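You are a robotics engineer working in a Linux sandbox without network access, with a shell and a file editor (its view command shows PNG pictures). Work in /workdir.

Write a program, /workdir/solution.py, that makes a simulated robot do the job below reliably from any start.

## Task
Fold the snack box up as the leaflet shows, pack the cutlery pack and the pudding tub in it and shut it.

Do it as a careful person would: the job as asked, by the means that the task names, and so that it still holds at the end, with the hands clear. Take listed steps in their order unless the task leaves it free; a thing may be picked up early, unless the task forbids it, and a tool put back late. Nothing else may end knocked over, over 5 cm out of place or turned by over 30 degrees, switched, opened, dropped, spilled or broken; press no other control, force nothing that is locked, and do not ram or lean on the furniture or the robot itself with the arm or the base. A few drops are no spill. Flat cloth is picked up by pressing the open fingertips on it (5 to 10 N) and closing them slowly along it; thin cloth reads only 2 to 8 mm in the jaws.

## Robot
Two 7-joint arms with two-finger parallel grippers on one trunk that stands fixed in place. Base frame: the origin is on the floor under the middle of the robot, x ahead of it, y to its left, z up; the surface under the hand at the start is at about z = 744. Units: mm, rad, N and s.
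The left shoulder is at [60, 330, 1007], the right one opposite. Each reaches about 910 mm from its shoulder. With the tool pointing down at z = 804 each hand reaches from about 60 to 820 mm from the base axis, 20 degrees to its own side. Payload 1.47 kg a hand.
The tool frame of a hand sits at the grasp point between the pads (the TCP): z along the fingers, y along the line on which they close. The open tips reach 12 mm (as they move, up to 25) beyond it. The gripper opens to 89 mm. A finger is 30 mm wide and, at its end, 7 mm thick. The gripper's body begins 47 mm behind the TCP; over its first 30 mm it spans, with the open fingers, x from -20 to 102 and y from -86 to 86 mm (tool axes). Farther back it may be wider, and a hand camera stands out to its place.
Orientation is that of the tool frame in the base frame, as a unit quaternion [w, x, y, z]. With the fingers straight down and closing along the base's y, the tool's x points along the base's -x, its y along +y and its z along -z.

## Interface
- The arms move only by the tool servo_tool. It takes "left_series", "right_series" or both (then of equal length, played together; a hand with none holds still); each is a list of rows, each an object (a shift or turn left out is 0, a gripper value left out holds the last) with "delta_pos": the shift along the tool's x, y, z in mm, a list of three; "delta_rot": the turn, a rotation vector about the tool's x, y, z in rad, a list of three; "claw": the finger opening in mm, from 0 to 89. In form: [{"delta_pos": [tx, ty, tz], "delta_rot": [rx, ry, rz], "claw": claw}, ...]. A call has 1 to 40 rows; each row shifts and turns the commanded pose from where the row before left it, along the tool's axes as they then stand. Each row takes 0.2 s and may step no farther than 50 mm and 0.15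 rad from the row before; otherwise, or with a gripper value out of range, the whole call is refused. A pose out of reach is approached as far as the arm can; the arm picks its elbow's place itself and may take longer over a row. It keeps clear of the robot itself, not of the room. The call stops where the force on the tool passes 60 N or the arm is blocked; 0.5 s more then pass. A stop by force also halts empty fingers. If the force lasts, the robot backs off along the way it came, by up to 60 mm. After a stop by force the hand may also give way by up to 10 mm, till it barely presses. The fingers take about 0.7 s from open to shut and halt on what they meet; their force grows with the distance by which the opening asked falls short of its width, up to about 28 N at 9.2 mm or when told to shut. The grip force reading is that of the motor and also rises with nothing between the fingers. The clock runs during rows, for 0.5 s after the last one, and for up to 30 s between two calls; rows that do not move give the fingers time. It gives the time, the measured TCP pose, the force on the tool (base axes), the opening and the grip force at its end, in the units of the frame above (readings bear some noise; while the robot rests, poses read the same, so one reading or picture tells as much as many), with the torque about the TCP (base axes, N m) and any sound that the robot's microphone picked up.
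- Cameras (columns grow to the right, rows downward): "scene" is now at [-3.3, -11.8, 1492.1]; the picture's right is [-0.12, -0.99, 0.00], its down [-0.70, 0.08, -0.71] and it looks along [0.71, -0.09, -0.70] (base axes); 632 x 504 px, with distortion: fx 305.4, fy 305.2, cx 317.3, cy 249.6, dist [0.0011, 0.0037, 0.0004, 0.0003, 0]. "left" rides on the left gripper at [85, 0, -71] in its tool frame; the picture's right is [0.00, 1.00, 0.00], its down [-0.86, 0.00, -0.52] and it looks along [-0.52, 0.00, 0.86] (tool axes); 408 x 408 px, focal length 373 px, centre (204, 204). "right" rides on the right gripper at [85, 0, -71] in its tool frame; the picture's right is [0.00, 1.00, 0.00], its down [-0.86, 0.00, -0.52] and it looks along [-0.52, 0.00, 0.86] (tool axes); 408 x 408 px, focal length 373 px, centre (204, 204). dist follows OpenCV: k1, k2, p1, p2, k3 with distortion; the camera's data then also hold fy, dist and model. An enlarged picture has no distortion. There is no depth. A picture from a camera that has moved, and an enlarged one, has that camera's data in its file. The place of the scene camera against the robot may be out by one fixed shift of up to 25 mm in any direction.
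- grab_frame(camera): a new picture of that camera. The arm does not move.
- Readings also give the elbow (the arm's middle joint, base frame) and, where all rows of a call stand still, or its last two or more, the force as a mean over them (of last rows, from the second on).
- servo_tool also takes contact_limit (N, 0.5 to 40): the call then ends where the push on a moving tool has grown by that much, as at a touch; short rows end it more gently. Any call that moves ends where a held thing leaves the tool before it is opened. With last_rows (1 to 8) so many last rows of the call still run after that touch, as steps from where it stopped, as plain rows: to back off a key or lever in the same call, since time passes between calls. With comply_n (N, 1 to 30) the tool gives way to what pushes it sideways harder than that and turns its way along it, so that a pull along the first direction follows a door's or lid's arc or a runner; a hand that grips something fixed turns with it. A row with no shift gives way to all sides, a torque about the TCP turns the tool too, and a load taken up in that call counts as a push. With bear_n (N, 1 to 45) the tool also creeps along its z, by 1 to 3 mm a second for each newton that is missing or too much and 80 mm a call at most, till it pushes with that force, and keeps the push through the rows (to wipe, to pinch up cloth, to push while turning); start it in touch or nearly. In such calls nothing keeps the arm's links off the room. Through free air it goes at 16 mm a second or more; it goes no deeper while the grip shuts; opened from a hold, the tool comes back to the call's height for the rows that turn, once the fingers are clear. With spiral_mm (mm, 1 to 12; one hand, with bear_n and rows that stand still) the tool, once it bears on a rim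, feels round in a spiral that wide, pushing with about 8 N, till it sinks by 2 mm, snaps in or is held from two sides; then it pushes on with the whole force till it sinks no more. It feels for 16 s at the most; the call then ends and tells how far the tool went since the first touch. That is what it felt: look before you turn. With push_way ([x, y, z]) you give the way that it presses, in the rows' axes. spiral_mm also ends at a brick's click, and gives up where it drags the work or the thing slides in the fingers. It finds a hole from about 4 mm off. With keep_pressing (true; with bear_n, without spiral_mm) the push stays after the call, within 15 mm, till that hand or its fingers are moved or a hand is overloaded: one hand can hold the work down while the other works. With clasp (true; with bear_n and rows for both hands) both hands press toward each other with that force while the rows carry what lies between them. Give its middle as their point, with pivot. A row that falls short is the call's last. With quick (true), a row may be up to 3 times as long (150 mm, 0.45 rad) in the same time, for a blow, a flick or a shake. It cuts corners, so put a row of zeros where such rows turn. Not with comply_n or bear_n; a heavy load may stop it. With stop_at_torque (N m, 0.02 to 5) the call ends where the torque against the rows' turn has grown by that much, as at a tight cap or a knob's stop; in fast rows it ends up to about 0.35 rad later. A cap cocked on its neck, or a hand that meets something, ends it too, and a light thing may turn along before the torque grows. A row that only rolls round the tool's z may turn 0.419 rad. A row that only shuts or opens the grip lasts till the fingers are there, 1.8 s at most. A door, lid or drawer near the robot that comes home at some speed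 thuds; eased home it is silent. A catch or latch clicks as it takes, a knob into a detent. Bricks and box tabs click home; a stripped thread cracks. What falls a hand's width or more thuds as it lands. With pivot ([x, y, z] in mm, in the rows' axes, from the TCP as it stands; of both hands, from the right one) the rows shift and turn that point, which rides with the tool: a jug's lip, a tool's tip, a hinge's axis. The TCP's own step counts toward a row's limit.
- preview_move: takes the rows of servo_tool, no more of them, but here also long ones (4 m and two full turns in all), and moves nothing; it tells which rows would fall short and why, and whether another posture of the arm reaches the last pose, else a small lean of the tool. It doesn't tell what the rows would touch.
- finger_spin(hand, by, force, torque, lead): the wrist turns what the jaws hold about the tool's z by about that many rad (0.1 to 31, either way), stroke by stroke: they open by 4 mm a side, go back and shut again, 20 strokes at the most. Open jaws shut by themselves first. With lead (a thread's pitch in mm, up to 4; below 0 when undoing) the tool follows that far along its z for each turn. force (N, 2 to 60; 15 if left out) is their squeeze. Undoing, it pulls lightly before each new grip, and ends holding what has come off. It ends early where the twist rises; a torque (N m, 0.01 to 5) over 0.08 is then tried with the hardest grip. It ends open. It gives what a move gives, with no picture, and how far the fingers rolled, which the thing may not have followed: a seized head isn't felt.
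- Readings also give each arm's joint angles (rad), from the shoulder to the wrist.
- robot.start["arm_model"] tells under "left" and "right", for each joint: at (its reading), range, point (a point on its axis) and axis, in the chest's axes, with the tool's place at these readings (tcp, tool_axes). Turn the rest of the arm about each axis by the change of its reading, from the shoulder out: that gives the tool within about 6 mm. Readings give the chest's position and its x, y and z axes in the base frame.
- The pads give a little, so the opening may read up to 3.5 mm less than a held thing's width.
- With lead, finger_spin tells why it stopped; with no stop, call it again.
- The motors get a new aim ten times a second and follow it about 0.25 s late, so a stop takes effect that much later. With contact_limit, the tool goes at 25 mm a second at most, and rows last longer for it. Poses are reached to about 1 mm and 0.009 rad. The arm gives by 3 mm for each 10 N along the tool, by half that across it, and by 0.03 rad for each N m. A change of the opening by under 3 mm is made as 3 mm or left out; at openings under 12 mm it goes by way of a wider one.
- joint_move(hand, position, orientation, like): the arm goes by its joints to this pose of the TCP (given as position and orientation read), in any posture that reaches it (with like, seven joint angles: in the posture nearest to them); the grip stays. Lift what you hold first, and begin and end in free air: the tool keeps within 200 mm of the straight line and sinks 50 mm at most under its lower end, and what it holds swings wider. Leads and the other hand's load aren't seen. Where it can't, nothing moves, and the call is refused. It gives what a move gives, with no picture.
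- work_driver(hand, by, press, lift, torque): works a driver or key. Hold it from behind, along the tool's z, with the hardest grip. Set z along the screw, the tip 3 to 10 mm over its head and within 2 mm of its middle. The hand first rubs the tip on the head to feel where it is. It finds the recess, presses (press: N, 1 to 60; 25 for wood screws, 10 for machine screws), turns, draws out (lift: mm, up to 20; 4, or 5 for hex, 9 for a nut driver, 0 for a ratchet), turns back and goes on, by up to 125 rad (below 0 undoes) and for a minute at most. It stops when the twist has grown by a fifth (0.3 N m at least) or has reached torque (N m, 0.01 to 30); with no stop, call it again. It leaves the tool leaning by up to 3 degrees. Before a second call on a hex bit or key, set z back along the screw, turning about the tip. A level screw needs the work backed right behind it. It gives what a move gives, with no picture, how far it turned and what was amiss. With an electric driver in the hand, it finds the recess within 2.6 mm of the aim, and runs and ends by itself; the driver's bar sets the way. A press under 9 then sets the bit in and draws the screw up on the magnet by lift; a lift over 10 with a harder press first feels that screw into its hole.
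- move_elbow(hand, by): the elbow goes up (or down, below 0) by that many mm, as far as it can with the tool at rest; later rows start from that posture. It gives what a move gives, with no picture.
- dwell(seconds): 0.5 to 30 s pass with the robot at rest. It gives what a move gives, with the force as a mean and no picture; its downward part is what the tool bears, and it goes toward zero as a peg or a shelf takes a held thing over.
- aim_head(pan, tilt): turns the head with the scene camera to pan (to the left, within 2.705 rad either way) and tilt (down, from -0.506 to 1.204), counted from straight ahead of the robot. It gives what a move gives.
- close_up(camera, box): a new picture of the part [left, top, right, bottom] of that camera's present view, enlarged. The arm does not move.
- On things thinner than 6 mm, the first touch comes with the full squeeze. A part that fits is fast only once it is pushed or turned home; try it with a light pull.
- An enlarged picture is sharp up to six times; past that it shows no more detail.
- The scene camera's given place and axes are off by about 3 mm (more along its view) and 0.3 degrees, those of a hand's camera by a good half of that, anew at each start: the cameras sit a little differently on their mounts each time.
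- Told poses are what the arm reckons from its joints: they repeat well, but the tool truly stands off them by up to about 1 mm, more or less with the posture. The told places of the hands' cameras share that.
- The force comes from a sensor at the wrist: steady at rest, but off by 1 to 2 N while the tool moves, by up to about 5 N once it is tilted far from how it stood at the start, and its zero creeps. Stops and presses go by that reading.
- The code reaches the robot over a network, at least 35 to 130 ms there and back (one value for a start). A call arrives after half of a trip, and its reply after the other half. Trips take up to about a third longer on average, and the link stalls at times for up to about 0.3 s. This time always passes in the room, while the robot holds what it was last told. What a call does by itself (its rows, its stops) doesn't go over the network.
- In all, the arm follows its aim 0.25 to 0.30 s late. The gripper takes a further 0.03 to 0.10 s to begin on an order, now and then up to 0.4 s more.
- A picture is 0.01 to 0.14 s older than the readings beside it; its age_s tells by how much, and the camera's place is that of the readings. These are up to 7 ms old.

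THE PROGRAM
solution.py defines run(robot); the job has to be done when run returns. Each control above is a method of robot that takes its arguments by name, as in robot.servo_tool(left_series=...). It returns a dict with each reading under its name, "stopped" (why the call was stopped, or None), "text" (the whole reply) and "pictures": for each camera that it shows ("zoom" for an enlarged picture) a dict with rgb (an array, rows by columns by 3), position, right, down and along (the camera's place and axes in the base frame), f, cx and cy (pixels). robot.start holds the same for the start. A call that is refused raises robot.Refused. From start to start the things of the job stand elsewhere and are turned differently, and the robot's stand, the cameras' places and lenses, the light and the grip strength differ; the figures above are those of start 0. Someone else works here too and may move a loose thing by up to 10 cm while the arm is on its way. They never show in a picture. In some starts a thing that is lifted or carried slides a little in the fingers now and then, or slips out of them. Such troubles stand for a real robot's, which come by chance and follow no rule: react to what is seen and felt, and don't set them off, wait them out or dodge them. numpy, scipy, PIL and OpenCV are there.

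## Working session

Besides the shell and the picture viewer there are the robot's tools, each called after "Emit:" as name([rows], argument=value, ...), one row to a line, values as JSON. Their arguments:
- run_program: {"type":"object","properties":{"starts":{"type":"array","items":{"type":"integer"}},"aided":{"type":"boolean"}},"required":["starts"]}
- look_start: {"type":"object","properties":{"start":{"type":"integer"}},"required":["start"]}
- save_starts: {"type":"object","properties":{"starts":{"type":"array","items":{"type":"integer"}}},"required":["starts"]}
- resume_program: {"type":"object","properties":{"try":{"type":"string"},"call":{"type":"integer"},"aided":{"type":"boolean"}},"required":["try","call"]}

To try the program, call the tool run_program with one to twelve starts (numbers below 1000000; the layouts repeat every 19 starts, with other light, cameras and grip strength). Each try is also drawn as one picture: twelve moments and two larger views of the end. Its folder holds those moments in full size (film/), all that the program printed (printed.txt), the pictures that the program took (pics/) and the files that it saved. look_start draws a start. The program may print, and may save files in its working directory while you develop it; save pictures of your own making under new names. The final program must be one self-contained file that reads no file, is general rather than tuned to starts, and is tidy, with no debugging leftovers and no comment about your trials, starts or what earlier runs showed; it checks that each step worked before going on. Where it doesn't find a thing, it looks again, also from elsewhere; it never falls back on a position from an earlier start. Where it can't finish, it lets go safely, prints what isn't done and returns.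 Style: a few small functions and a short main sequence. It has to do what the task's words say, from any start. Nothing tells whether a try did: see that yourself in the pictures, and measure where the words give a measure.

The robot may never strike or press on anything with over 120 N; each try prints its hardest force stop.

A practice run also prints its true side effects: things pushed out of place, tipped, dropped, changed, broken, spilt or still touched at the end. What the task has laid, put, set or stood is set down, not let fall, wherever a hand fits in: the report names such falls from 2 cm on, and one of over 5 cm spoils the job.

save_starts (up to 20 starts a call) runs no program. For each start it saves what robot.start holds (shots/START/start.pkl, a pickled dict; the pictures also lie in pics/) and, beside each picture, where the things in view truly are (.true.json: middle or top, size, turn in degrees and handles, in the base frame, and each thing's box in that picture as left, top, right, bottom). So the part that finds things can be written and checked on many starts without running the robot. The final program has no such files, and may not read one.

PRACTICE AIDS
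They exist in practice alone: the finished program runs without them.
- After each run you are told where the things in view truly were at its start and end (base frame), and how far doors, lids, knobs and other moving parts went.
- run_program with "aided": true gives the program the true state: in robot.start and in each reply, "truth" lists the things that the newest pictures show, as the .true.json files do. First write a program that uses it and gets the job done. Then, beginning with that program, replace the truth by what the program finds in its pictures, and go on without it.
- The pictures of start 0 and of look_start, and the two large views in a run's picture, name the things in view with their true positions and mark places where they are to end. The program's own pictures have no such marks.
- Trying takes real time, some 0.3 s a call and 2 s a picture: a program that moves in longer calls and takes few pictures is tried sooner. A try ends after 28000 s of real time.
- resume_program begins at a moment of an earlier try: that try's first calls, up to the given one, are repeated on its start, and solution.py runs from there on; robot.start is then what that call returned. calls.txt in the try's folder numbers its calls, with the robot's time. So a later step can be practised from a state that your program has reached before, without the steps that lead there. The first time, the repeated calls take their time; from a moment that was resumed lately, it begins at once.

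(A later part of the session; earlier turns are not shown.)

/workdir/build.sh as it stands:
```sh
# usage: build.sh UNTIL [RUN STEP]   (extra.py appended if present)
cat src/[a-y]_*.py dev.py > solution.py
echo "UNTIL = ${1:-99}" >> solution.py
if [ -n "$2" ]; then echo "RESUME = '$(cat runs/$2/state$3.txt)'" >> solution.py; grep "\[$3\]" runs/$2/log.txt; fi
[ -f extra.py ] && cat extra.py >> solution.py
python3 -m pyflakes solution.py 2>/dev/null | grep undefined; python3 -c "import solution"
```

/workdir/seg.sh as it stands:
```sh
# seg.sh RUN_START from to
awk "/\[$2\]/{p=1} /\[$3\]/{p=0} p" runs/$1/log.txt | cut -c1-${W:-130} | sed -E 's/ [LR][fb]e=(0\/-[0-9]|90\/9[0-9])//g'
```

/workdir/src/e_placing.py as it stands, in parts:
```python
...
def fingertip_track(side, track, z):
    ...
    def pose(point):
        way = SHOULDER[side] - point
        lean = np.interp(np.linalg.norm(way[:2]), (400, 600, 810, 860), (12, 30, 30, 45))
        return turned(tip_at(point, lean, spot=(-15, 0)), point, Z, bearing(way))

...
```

Emit:
run_program(starts=[93,85,87], aided=true)

```text
start 93: the program ran to its end; ended at 226 s after 137 calls; force stops 0; side effects: none; picture: runs/130_start93/film.png
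truly, at the start (base frame, mm): snack box middle [595.0, -288.0, 747.0], turned -127.0 degrees; cutlery pack middle [758.0, 41.0, 762.0], turned 59.0 degrees; snack box inside top [598.0, -291.0, 748.0], turned -127.0 degrees; pudding tub middle [747.0, 178.0, 772.0], turned -29.0 degrees; snack box right front ear middle [450.0, -335.0, 747.0], turned to -0.0 degrees (shut 90.0, open 0.0); snack box front wall middle [523.0, -235.0, 747.0], turned to 0.0 degrees (shut 90.0, open 0.0); snack box right outer wall middle [516.0, -394.0, 747.0], turned to -0.0 degrees (shut 90.0, open 0.0); snack box right wall top middle [496.0, -421.0, 747.0], turned to 0.0 degrees (shut 90.0, open 0.0); snack box right inner wall middle [476.0, -447.0, 747.0], turned to 0.0 degrees (shut 90.0, open 0.0); snack box left front ear middle [598.0, -136.0, 747.0], turned to -0.0 degrees (shut 90.0, open 0.0); white kitchen board middle [739.0, 91.0, 750.0], turned -29.0 degrees; snack box right back ear middle [591.0, -440.0, 747.0], turned to 0.0 degrees (shut 90.0, open 0.0); snack box left outer wall middle [673.0, -182.0, 747.0], turned to -0.0 degrees (shut 90.0, open 0.0); snack box back wall middle [666.0, -342.0, 747.0], turned to -0.0 degrees (shut 90.0, open 0.0); snack box left wall top middle [693.0, -156.0, 747.0], turned to 0.0 degrees (shut 90.0, open 0.0)
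truly, at the end (base frame, mm): snack box middle [519.0, -244.0, 747.0], turned -102.0 degrees; cutlery pack middle [758.0, 41.0, 762.0], turned 59.0 degrees; snack box inside top [523.0, -245.0, 748.0], turned -102.0 degrees; pudding tub middle [747.0, 178.0, 772.0], turned -29.0 degrees; snack box left inner wall middle [562.0, -51.0, 747.0], turned to -0.0 degrees (shut 90.0, open 0.0); snack box right inner wall middle [477.0, -438.0, 747.0], turned to 0.0 degrees (shut 90.0, open 0.0); snack box left front ear middle [484.0, -109.0, 776.0], turned to -8.7 degrees (shut 90.0, open 0.0); snack box right front ear middle [430.0, -352.0, 776.0], turned to -8.7 degrees (shut 90.0, open 0.0); snack box left wall top middle [555.0, -83.0, 747.0], turned to 0.1 degrees (shut 90.0, open 0.0); snack box right wall top middle [484.0, -406.0, 747.0], turned to 0.0 degrees (shut 90.0, open 0.0); snack box left outer wall middle [548.0, -115.0, 747.0], turned to -0.0 degrees (shut 90.0, open 0.0); snack box right outer wall middle [491.0, -373.0, 747.0], turned to -0.0 degrees (shut 90.0, open 0.0); white kitchen board middle [739.0, 91.0, 750.0], turned -29.0 degrees; snack box right back ear middle [578.0, -385.0, 747.0], turned to 0.4 degrees (shut 90.0, open 0.0); snack box left back ear middle [632.0, -142.0, 747.0], turned to 0.0 degrees (shut 90.0, open 0.0); snack box front wall middle [461.0, -231.0, 777.0], turned to 87.2 degrees (shut 90.0, open 0.0)
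truly, parts that move: snack box right front ear turns from 90 (shut) to 0 (open) degrees: -0 at the start, -21.1 to -0 on the way, -8.7 at the end; snack box front wall turns from 90 (shut) to 0 (open) degrees: 0 at the start, 0 to 146.8 on the way, 87.2 at the end; snack box right outer wall turns from 90 (shut) to 0 (open) degrees: -0 at the start, -0 to -0 on the way, -0 at the end; snack box right wall top turns from 90 (shut) to 0 (open) degrees: 0 at the start, 0 to 0 on the way, 0 at the end; snack box right inner wall turns from 90 (shut) to 0 (open) degrees: 0 at the start, 0 to 0 on the way, 0 at the end; snack box left front ear turns from 90 (shut) to 0 (open) degrees: -0 at the start, -21.1 to -0 on the way, -8.7 at the end; snack box right back ear turns from 90 (shut) to 0 (open) degrees: 0 at the start, -0.1 to 0.4 on the way, 0.4 at the end; snack box left outer wall turns from 90 (shut) to 0 (open) degrees: -0 at the start, -0 to -0 on the way, -0 at the end

start 85: the program ran to its end; ended at 187 s after 112 calls; force stops 0; side effects: none; picture: runs/130_start85/film.png
truly, at the start (base frame, mm): snack box middle [439.0, -170.0, 742.0], turned -31.0 degrees; cutlery pack middle [537.0, 278.0, 758.0], turned 154.0 degrees; snack box inside top [441.0, -166.0, 743.0], turned -31.0 degrees; pudding tub middle [401.0, 256.0, 767.0], turned 66.0 degrees; snack box back wall middle [485.0, -93.0, 742.0], turned to -0.0 degrees (shut 90.0, open 0.0); snack box left back ear middle [377.0, -31.0, 742.0], turned to 0.0 degrees (shut 90.0, open 0.0); snack box left outer wall middle [326.0, -102.0, 742.0], turned to -0.0 degrees (shut 90.0, open 0.0); snack box front wall middle [393.0, -247.0, 742.0], turned to 0.0 degrees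 (shut 90.0, open 0.0); white kitchen board middle [489.0, 255.0, 745.0], turned 66.0 degrees; snack box lid middle [530.0, -17.0, 742.0], turned to 0.0 degrees (shut 90.0, open 0.0); snack box right back ear middle [591.0, -158.0, 742.0], turned to 0.0 degrees (shut 90.0, open 0.0); snack box right outer wall middle [553.0, -237.0, 742.0], turned to -0.0 degrees (shut 90.0, open 0.0); snack box left wall top middle [297.0, -85.0, 742.0], turned to -0.0 degrees (shut 90.0, open 0.0); snack box left front ear middle [287.0, -182.0, 742.0], turned to -0.0 degrees (shut 90.0, open 0.0); snack box left lid wing middle [431.0, 44.0, 742.0], turned to 0.0 degrees (shut 90.0, open 0.0); snack box right wall top middle [581.0, -254.0, 742.0], turned to -0.0 degrees (shut 90.0, open 0.0)
truly, at the end (base frame, mm): snack box middle [347.0, -189.0, 742.0], turned -89.0 degrees; cutlery pack middle [537.0, 278.0, 758.0], turned 154.0 degrees; snack box inside top [351.0, -189.0, 743.0], turned -89.0 degrees; pudding tub middle [401.0, 256.0, 767.0], turned 66.0 degrees; snack box left inner wall middle [345.0, 9.0, 742.0], turned to 0.0 degrees (shut 90.0, open 0.0); snack box right inner wall middle [349.0, -387.0, 742.0], turned to -0.0 degrees (shut 90.0, open 0.0); snack box left wall top middle [345.0, -24.0, 742.0], turned to 0.0 degrees (shut 90.0, open 0.0); snack box right wall top middle [349.0, -355.0, 742.0], turned to 0.0 degrees (shut 90.0, open 0.0); white kitchen board middle [489.0, 255.0, 745.0], turned 66.0 degrees; snack box left back ear middle [434.0, -64.0, 742.0], turned to 0.0 degrees (shut 90.0, open 0.0); snack box left outer wall middle [346.0, -57.0, 742.0], turned to -0.0 degrees (shut 90.0, open 0.0); snack box right back ear middle [436.0, -313.0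, 742.0], turned to 0.0 degrees (shut 90.0, open 0.0); snack box right outer wall middle [348.0, -321.0, 742.0], turned to -0.0 degrees (shut 90.0, open 0.0); snack box left front ear middle [282.0, -66.0, 771.0], turned to -8.8 degrees (shut 90.0, open 0.0); snack box right front ear middle [284.0, -314.0, 771.0], turned to -8.8 degrees (shut 90.0, open 0.0); snack box left lid wing middle [525.0, -72.0, 742.0], turned to 0.1 degrees (shut 90.0, open 0.0)
truly, parts that move: snack box back wall turns from 90 (shut) to 0 (open) degrees: -0 at the start, -0 to -0 on the way, -0 at the end; snack box left back ear turns from 90 (shut) to 0 (open) degrees: 0 at the start, -0.1 to 0 on the way, 0 at the end; snack box left outer wall turns from 90 (shut) to 0 (open) degrees: -0 at the start, -0 to -0 on the way, -0 at the end; snack box front wall turns from 90 (shut) to 0 (open) degrees: 0 at the start, 0 to 146.9 on the way, 87.2 at the end; snack box lid turns from 90 (shut) to 0 (open) degrees: 0 at the start, 0 to 0.3 on the way, 0 at the end; snack box right back ear turns from 90 (shut) to 0 (open) degrees: 0 at the start, 0 to 0 on the way, 0 at the end; snack box right outer wall turns from 90 (shut) to 0 (open) degrees: -0 at the start, -0 to 0.1 on the way, -0 at the end; snack box left wall top turns from 90 (shut) to 0 (open) degrees: -0 at the start, -0 to -0 on the way, 0 at the end

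start 87: the program ran to its end; ended at 139 s after 80 calls; force stops 0; side effects: none; picture: runs/130_start87/film.png
truly, at the start (base frame, mm): snack box middle [315.0, -558.0, 750.0], turned -83.0 degrees; cutlery pack middle [599.0, -169.0, 765.0], turned 78.0 degrees; snack box inside top [319.0, -557.0, 751.0], turned -83.0 degrees; pudding tub middle [544.0, -43.0, 775.0], turned -10.0 degrees; snack box back wall middle [403.0, -546.0, 750.0], turned to -0.0 degrees (shut 90.0, open 0.0); snack box left back ear middle [386.0, -423.0, 750.0], turned to 0.0 degrees (shut 90.0, open 0.0); snack box left outer wall middle [298.0, -427.0, 750.0], turned to -0.0 degrees (shut 90.0, open 0.0); snack box left wall top middle [294.0, -394.0, 750.0], turned to 0.0 degrees (shut 90.0, open 0.0); snack box lid middle [491.0, -535.0, 750.0], turned to 0.0 degrees (shut 90.0, open 0.0); snack box left lid wing middle [478.0, -420.0, 750.0], turned to 0.0 degrees (shut 90.0, open 0.0); snack box left inner wall middle [289.0, -361.0, 750.0], turned to 0.0 degrees (shut 90.0, open 0.0); snack box right back ear middle [417.0, -670.0, 750.0], turned to 0.0 degrees (shut 90.0, open 0.0); snack box right outer wall middle [331.0, -689.0, 750.0], turned to -0.0 degrees (shut 90.0, open 0.0); snack box right lid wing middle [507.0, -650.0, 750.0], turned to 0.0 degrees (shut 90.0, open 0.0); snack box tuck flap middle [576.0, -525.0, 750.0], turned to -0.0 degrees (shut 90.0, open 0.0); white kitchen board middle [565.0, -128.0, 753.0], turned -10.0 degrees
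truly, at the end (base frame, mm): snack box middle [325.0, -371.0, 750.0], turned -114.0 degrees; cutlery pack middle [599.0, -169.0, 765.0], turned 78.0 degrees; snack box inside top [329.0, -373.0, 751.0], turned -114.0 degrees; pudding tub middle [544.0, -43.0, 775.0], turned -10.0 degrees; snack box right lid wing middle [443.0, -549.0, 750.0], turned to 0.1 degrees (shut 90.0, open 0.0); snack box left inner wall middle [405.0, -190.0, 750.0], turned to -0.0 degrees (shut 90.0, open 0.0); snack box right back ear middle [356.0, -521.0, 750.0], turned to 0.0 degrees (shut 90.0, open 0.0); snack box left front ear middle [319.0, -233.0, 779.0], turned to -0.8 degrees (shut 90.0, open 0.0); snack box left wall top middle [392.0, -220.0, 750.0], turned to 0.0 degrees (shut 90.0, open 0.0); white kitchen board middle [565.0, -128.0, 753.0], turned -10.0 degrees; snack box left outer wall middle [378.0, -250.0, 750.0], turned to 0.0 degrees (shut 90.0, open 0.0); snack box right inner wall middle [246.0, -553.0, 750.0], turned to 0.0 degrees (shut 90.0, open 0.0); snack box right wall top middle [259.0, -523.0, 750.0], turned to 0.0 degrees (shut 90.0, open 0.0); snack box right outer wall middle [273.0, -492.0, 750.0], turned to 0.0 degrees (shut 90.0, open 0.0); snack box lid middle [488.0, -443.0, 750.0], turned to 0.0 degrees (shut 90.0, open 0.0); snack box tuck flap middle [567.0, -477.0, 750.0], turned to -0.0 degrees (shut 90.0, open 0.0)
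truly, parts that move: snack box back wall turns from 90 (shut) to 0 (open) degrees: -0 at the start, -0 to -0 on the way, -0 at the end; snack box left back ear turns from 90 (shut) to 0 (open) degrees: 0 at the start, 0 to 0 on the way, 0 at the end; snack box left outer wall turns from 90 (shut) to 0 (open) degrees: -0 at the start, -0 to -0 on the way, 0 at the end; snack box left wall top turns from 90 (shut) to 0 (open) degrees: 0 at the start, 0 to 0 on the way, 0 at the end; snack box lid turns from 90 (shut) to 0 (open) degrees: 0 at the start, 0 to 0 on the way, 0 at the end; snack box left lid wing turns from 90 (shut) to 0 (open) degrees: 0 at the start, 0 to 0.1 on the way, 0.1 at the end; snack box left inner wall turns from 90 (shut) to 0 (open) degrees: 0 at the start, 0 to 0 on the way, -0 at the end; snack box right back ear turns from 90 (shut) to 0 (open) degrees: 0 at the start, 0 to 0 on the way, 0 at the end
```

```bash
cd /workdir; for s in 93 85 87; do sh seg.sh 130_start$s 3 4 | sed 's/ z[-0-9.]*//' | cut -c1-60; done
```

```text
#17 t=35 [3] raise the front wall
  box 593 -289 -126.2 err -2.2 -0.4 0.7
  route to [ 526. -250. -100.] 29 [70. 70.] 0
  box 570 -274 -120.4 err -1.7 0.0 0.5
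  box 565 -269 -118.2 err -2.1 -0.6 0.5
  box 565 -267 -118.1 err -2.1 -0.2 0.3
  route to [ 526. -250. -100.] 19 [70. 70.] 0
  box 552 -262 -114.8 err -1.6 -1.3 0.5
  box 550 -252 -111.4 err -2.4 -1.2 0.4
  route to [ 526. -250. -100.] 12 [70. 70.] 0
  box 536 -249 -108.2 err -1.9 -0.7 0.5
  box 537 -248 -107.3 err -2.1 -0.5 0.6
  box 536 -242 -106.9 err -2.5 -0.1 0.4
  route to [ 526. -250. -100.] 8 [70. 70.] 0
  box 520 -244 -103.0 err -1.5 -0.4 0.3
  box 516 -245 -101.7 err -2.2 -0.9 0.6
  stop#132 fold_front_wall+15 stopped in row 4 (right hand):
  box 516 -245 -102.2 err -2.8 -0.3 0.1 front=90/87
END #137 t=225 clear_view+2=57 drag+6=57 calibrate+4=58
#17 t=35 [3] raise the front wall
  box 440 -170 -30.8 err 0.8 0.2 0.2
  route to [ 346. -190.  -90.] 52 [ 70. 131.] 0
  box 429 -175 -36.7 err 1.2 -0.0 0.3
  box 429 -179 -42.6 err 1.3 0.0 0.3
  route to [ 346. -190.  -90.] 43 [ 70. 131.] 0
  box 414 -182 -49.8 err 0.5 0.6 -0.2
  box 413 -189 -55.2 err 0.4 0.3 0.0
  box 413 -190 -55.6 err 0.1 0.0 -0.1
  route to [ 346. -190.  -90.] 32 [70. 70.] 0
  box 394 -190 -63.7 err 0.6 0.0 -0.2
  box 367 -189 -76.2 err 0.5 0.2 -0.0
  box 347 -189 -88.1 err 0.4 0.0 -0.1
  box 346 -190 -88.8 err 0.4 0.0 0.3
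  stop#107 fold_front_wall+15 stopped in row 4 (right hand):
  box 346 -190 -89.3 err -0.6 -1.4 0.1 front=90
END #112 t=187 fold_front_wall+14=57 fold_front_wall+15=65 g
#17 t=33 [3] raise the front wall
  box 316 -557 -82.9 err 1.4 0.7 -0.1
  route to [ 328. -370. -115.] 54 [ 70. 131.] 0
  box 312 -536 -85.1 err 1.9 0.5 0.0
  box 312 -492 -92.6 err 1.0 1.9 -0.3
  box 314 -447 -100.0 err 1.1 1.7 -0.3
  box 317 -404 -107.3 err 0.2 1.6 -0.0
  box 324 -375 -111.9 err 0.6 1.9 -0.3
  box 324 -369 -113.2 err 0.4 1.8 -0.2
  stop#75 fold_front_wall+15 stopped in row 4 (right hand): 
  box 326 -370 -113.9 err 0.4 1.6 -0.2 front=90
END #80 t=139 clear_view+2=116 calibrate+4=117 calibrate+6=1
```

```bash
cd /workdir; rm -rf src130; cp -r src src130; sed -i 's/(400, 600, 810, 860), (12, 30, 30, 45)/(400, 600, 760, 860), (12, 18, 18, 45)/' src/e_placing.py; cat > extra.py <<'E'
def get_ready(a,e): raise SystemError
E
sh build.sh 3
```

```text
(no output)
```

Emit:
run_program(starts=[93,85,84])

```text
start 93: the program ran to its end; ended at 74 s after 47 calls; force stops 0; side effects: none; picture: runs/131_start93/film.png
truly, at the start (base frame, mm): snack box middle [595.0, -288.0, 747.0], turned -127.0 degrees; cutlery pack middle [758.0, 41.0, 762.0], turned 59.0 degrees; snack box inside top [598.0, -291.0, 748.0], turned -127.0 degrees; pudding tub middle [747.0, 178.0, 772.0], turned -29.0 degrees; snack box right front ear middle [450.0, -335.0, 747.0], turned to -0.0 degrees (shut 90.0, open 0.0); snack box front wall middle [523.0, -235.0, 747.0], turned to 0.0 degrees (shut 90.0, open 0.0); snack box right outer wall middle [516.0, -394.0, 747.0], turned to -0.0 degrees (shut 90.0, open 0.0); snack box right wall top middle [496.0, -421.0, 747.0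], turned to 0.0 degrees (shut 90.0, open 0.0); snack box right inner wall middle [476.0, -447.0, 747.0], turned to 0.0 degrees (shut 90.0, open 0.0); snack box left front ear middle [598.0, -136.0, 747.0], turned to -0.0 degrees (shut 90.0, open 0.0); white kitchen board middle [739.0, 91.0, 750.0], turned -29.0 degrees; snack box right back ear middle [591.0, -440.0, 747.0], turned to 0.0 degrees (shut 90.0, open 0.0); snack box left outer wall middle [673.0, -182.0, 747.0], turned to -0.0 degrees (shut 90.0, open 0.0); snack box back wall middle [666.0, -342.0, 747.0], turned to -0.0 degrees (shut 90.0, open 0.0); snack box left wall top middle [693.0, -156.0, 747.0], turned to 0.0 degrees (shut 90.0, open 0.0)
truly, at the end (base frame, mm): snack box middle [524.0, -244.0, 747.0], turned -102.0 degrees; cutlery pack middle [758.0, 41.0, 762.0], turned 59.0 degrees; snack box inside top [528.0, -245.0, 748.0], turned -102.0 degrees; pudding tub middle [747.0, 178.0, 772.0], turned -29.0 degrees; snack box left front ear middle [464.0, -104.0, 747.0], turned to 0.0 degrees (shut 90.0, open 0.0); snack box right front ear middle [412.0, -348.0, 747.0], turned to -0.0 degrees (shut 90.0, open 0.0); snack box left inner wall middle [565.0, -50.0, 747.0], turned to 0.1 degrees (shut 90.0, open 0.0); snack box right inner wall middle [483.0, -438.0, 747.0], turned to 0.0 degrees (shut 90.0, open 0.0); snack box right wall top middle [490.0, -406.0, 747.0], turned to 0.0 degrees (shut 90.0, open 0.0); snack box left wall top middle [558.0, -82.0, 747.0], turned to 0.1 degrees (shut 90.0, open 0.0); snack box right outer wall middle [497.0, -373.0, 747.0], turned to -0.0 degrees (shut 90.0, open 0.0); snack box left outer wall middle [551.0, -115.0, 747.0], turned to -0.0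 degrees (shut 90.0, open 0.0)
truly, parts that move: snack box right front ear turns from 90 (shut) to 0 (open) degrees: -0 at the start, -0 to -0 on the way, -0 at the end; snack box front wall turns from 90 (shut) to 0 (open) degrees: 0 at the start, 0 to 0 on the way, -0 at the end; snack box right outer wall turns from 90 (shut) to 0 (open) degrees: -0 at the start, -0 to -0 on the way, -0 at the end; snack box right wall top turns from 90 (shut) to 0 (open) degrees: 0 at the start, 0 to 0 on the way, 0 at the end; snack box right inner wall turns from 90 (shut) to 0 (open) degrees: 0 at the start, 0 to 0 on the way, 0 at the end; snack box left front ear turns from 90 (shut) to 0 (open) degrees: -0 at the start, -0 to -0 on the way, 0 at the end; snack box right back ear turns from 90 (shut) to 0 (open) degrees: 0 at the start, 0 to 0.4 on the way, 0.4 at the end; snack box left outer wall turns from 90 (shut) to 0 (open) degrees: -0 at the start, -0 to -0 on the way, -0 at the end

start 85: the program ran to its end; ended at 109 s after 73 calls; force stops 0; side effects: none; picture: runs/131_start85/film.png
truly, at the start (base frame, mm): snack box middle [439.0, -170.0, 742.0], turned -31.0 degrees; cutlery pack middle [537.0, 278.0, 758.0], turned 154.0 degrees; snack box inside top [441.0, -166.0, 743.0], turned -31.0 degrees; pudding tub middle [401.0, 256.0, 767.0], turned 66.0 degrees; snack box back wall middle [485.0, -93.0, 742.0], turned to -0.0 degrees (shut 90.0, open 0.0); snack box left back ear middle [377.0, -31.0, 742.0], turned to 0.0 degrees (shut 90.0, open 0.0); snack box left outer wall middle [326.0, -102.0, 742.0], turned to -0.0 degrees (shut 90.0, open 0.0); snack box front wall middle [393.0, -247.0, 742.0], turned to 0.0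 degrees (shut 90.0, open 0.0); white kitchen board middle [489.0, 255.0, 745.0], turned 66.0 degrees; snack box lid middle [530.0, -17.0, 742.0], turned to 0.0 degrees (shut 90.0, open 0.0); snack box right back ear middle [591.0, -158.0, 742.0], turned to 0.0 degrees (shut 90.0, open 0.0); snack box right outer wall middle [553.0, -237.0, 742.0], turned to -0.0 degrees (shut 90.0, open 0.0); snack box left wall top middle [297.0, -85.0, 742.0], turned to -0.0 degrees (shut 90.0, open 0.0); snack box left front ear middle [287.0, -182.0, 742.0], turned to -0.0 degrees (shut 90.0, open 0.0); snack box left lid wing middle [431.0, 44.0, 742.0], turned to 0.0 degrees (shut 90.0, open 0.0); snack box right wall top middle [581.0, -254.0, 742.0], turned to -0.0 degrees (shut 90.0, open 0.0)
truly, at the end (base frame, mm): snack box middle [353.0, -173.0, 742.0], turned -84.0 degrees; cutlery pack middle [537.0, 278.0, 758.0], turned 154.0 degrees; snack box inside top [357.0, -173.0, 743.0], turned -84.0 degrees; pudding tub middle [401.0, 256.0, 767.0], turned 66.0 degrees; snack box left inner wall middle [334.0, 24.0, 742.0], turned to 0.0 degrees (shut 90.0, open 0.0); white kitchen board middle [489.0, 255.0, 745.0], turned 66.0 degrees; snack box left wall top middle [337.0, -9.0, 742.0], turned to 0.0 degrees (shut 90.0, open 0.0); snack box left outer wall middle [340.0, -42.0, 742.0], turned to 0.0 degrees (shut 90.0, open 0.0); snack box left front ear middle [254.0, -58.0, 742.0], turned to 0.0 degrees (shut 90.0, open 0.0); snack box left back ear middle [429.0, -41.0, 742.0], turned to 0.0 degrees (shut 90.0, open 0.0); snack box left lid wing middle [520.0, -41.0, 742.0], turned to 0.0 degrees (shut 90.0, open 0.0); snack box right inner wall middle [372.0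, -371.0, 742.0], turned to 0.0 degrees (shut 90.0, open 0.0); snack box right front ear middle [278.0, -306.0, 742.0], turned to 0.0 degrees (shut 90.0, open 0.0); snack box right wall top middle [369.0, -338.0, 742.0], turned to 0.0 degrees (shut 90.0, open 0.0); snack box right outer wall middle [366.0, -305.0, 742.0], turned to 0.0 degrees (shut 90.0, open 0.0); snack box front wall middle [264.0, -182.0, 742.0], turned to 0.0 degrees (shut 90.0, open 0.0)
truly, parts that move: snack box back wall turns from 90 (shut) to 0 (open) degrees: -0 at the start, -0 to -0 on the way, -0 at the end; snack box left back ear turns from 90 (shut) to 0 (open) degrees: 0 at the start, -0.1 to 0.1 on the way, 0 at the end; snack box left outer wall turns from 90 (shut) to 0 (open) degrees: -0 at the start, -0 to -0 on the way, 0 at the end; snack box front wall turns from 90 (shut) to 0 (open) degrees: 0 at the start, 0 to 0 on the way, 0 at the end; snack box lid turns from 90 (shut) to 0 (open) degrees: 0 at the start, 0 to 0.2 on the way, 0 at the end; snack box right back ear turns from 90 (shut) to 0 (open) degrees: 0 at the start, 0 to 0 on the way, 0 at the end; snack box right outer wall turns from 90 (shut) to 0 (open) degrees: -0 at the start, -0 to -0 on the way, 0 at the end; snack box left wall top turns from 90 (shut) to 0 (open) degrees: -0 at the start, -0 to -0 on the way, 0 at the end

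start 84: the program ran to its end; ended at 76 s after 51 calls; force stops 0; side effects: none; picture: runs/131_start84/film.png
truly, at the start (base frame, mm): snack box middle [562.0, -78.0, 740.0], turned -115.0 degrees; cutlery pack middle [658.0, 341.0, 755.0], turned -62.0 degrees; snack box inside top [565.0, -79.0, 741.0], turned -115.0 degrees; pudding tub middle [780.0, 278.0, 765.0], turned -150.0 degrees; snack box right front ear middle [430.0, -154.0, 740.0], turned to -0.0 degrees (shut 90.0, open 0.0); snack box right outer wall middle [507.0, -198.0, 740.0], turned to -0.0 degrees (shut 90.0, open 0.0); snack box right wall top middle [493.0, -228.0, 740.0], turned to -0.0 degrees (shut 90.0, open 0.0); snack box left front ear middle [533.0, 72.0, 740.0], turned to -0.0 degrees (shut 90.0, open 0.0); snack box front wall middle [481.0, -41.0, 740.0], turned to 0.0 degrees (shut 90.0, open 0.0); snack box right inner wall middle [480.0, -258.0, 740.0], turned to -0.0 degrees (shut 90.0, open 0.0); white kitchen board middle [710.0, 330.0, 743.0], turned -150.0 degrees; snack box right back ear middle [590.0, -227.0, 740.0], turned to 0.0 degrees (shut 90.0, open 0.0); snack box left inner wall middle [644.0, 103.0, 740.0], turned to 0.0 degrees (shut 90.0, open 0.0); snack box left wall top middle [630.0, 73.0, 740.0], turned to 0.0 degrees (shut 90.0, open 0.0); snack box back wall middle [643.0, -115.0, 740.0], turned to -0.0 degrees (shut 90.0, open 0.0); snack box left outer wall middle [617.0, 43.0, 740.0], turned to -0.0 degrees (shut 90.0, open 0.0)
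truly, at the end (base frame, mm): snack box middle [513.0, -171.0, 740.0], turned -92.0 degrees; cutlery pack middle [658.0, 341.0, 755.0], turned -62.0 degrees; snack box inside top [517.0, -171.0, 741.0], turned -92.0 degrees; pudding tub middle [780.0, 278.0, 765.0], turned -150.0 degrees; snack box left front ear middle [430.0, -43.0, 740.0], turned to 0.0 degrees (shut 90.0, open 0.0); snack box left inner wall middle [520.0, 27.0, 740.0], turned to 0.0 degrees (shut 90.0, open 0.0); snack box left wall top middle [519.0, -5.0, 740.0], turned to 0.0 degrees (shut 90.0, open 0.0); snack box left outer wall middle [518.0, -39.0, 740.0], turned to 0.0 degrees (shut 90.0, open 0.0); snack box front wall middle [424.0, -167.0, 740.0], turned to 0.0 degrees (shut 90.0, open 0.0); snack box left back ear middle [606.0, -49.0, 740.0], turned to -0.0 degrees (shut 90.0, open 0.0); snack box right front ear middle [421.0, -292.0, 740.0], turned to 0.0 degrees (shut 90.0, open 0.0)
truly, parts that move: snack box right front ear turns from 90 (shut) to 0 (open) degrees: -0 at the start, -0 to -0 on the way, 0 at the end; snack box right outer wall turns from 90 (shut) to 0 (open) degrees: -0 at the start, -0 to -0 on the way, 0 at the end; snack box right wall top turns from 90 (shut) to 0 (open) degrees: -0 at the start, -0 to -0 on the way, -0 at the end; snack box left front ear turns from 90 (shut) to 0 (open) degrees: -0 at the start, -0 to -0 on the way, 0 at the end; snack box front wall turns from 90 (shut) to 0 (open) degrees: 0 at the start, 0 to 0 on the way, 0 at the end; snack box right inner wall turns from 90 (shut) to 0 (open) degrees: -0 at the start, -0 to -0 on the way, -0 at the end; snack box right back ear turns from 90 (shut) to 0 (open) degrees: 0 at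 the start, 0 to 0 on the way, 0 at the end; snack box left inner wall turns from 90 (shut) to 0 (open) degrees: 0 at the start, 0 to 0 on the way, 0 at the end
```

```bash
cd /workdir; cat > dr.sh <<'E'
N=${1:-$(ls runs | tail -1 | cut -d_ -f1)}; for d in runs/${N}_*; do echo $d; sh seg.sh ${d#runs/} 3 4 | sed 's/ err.*//' | awk '/route/{if(r)print r,b; r=$0} /^  box/{b=$0} END{print r,b}'; done
E
sh dr.sh
```

```text
runs/131_start84
  route to [ 520. -175.  -90.] 34 [131.  70.] 0   box 514 -171 -92.1
runs/131_start85
  route to [ 352. -175.  -85.] 48 [ 70. 131.] 0   box 389 -176 -64.1
  route to [ 352. -175.  -85.] 20 [70. 70.] 0   box 353 -173 -84.5
runs/131_start93
  route to [ 526. -250. -100.] 29 [70. 70.] 0   box 523 -245 -101.4
```

```bash
cd /workdir; rm extra.py; rm -rf src131; cp -r src src131; sh build.sh
```

```text
(no output)
```

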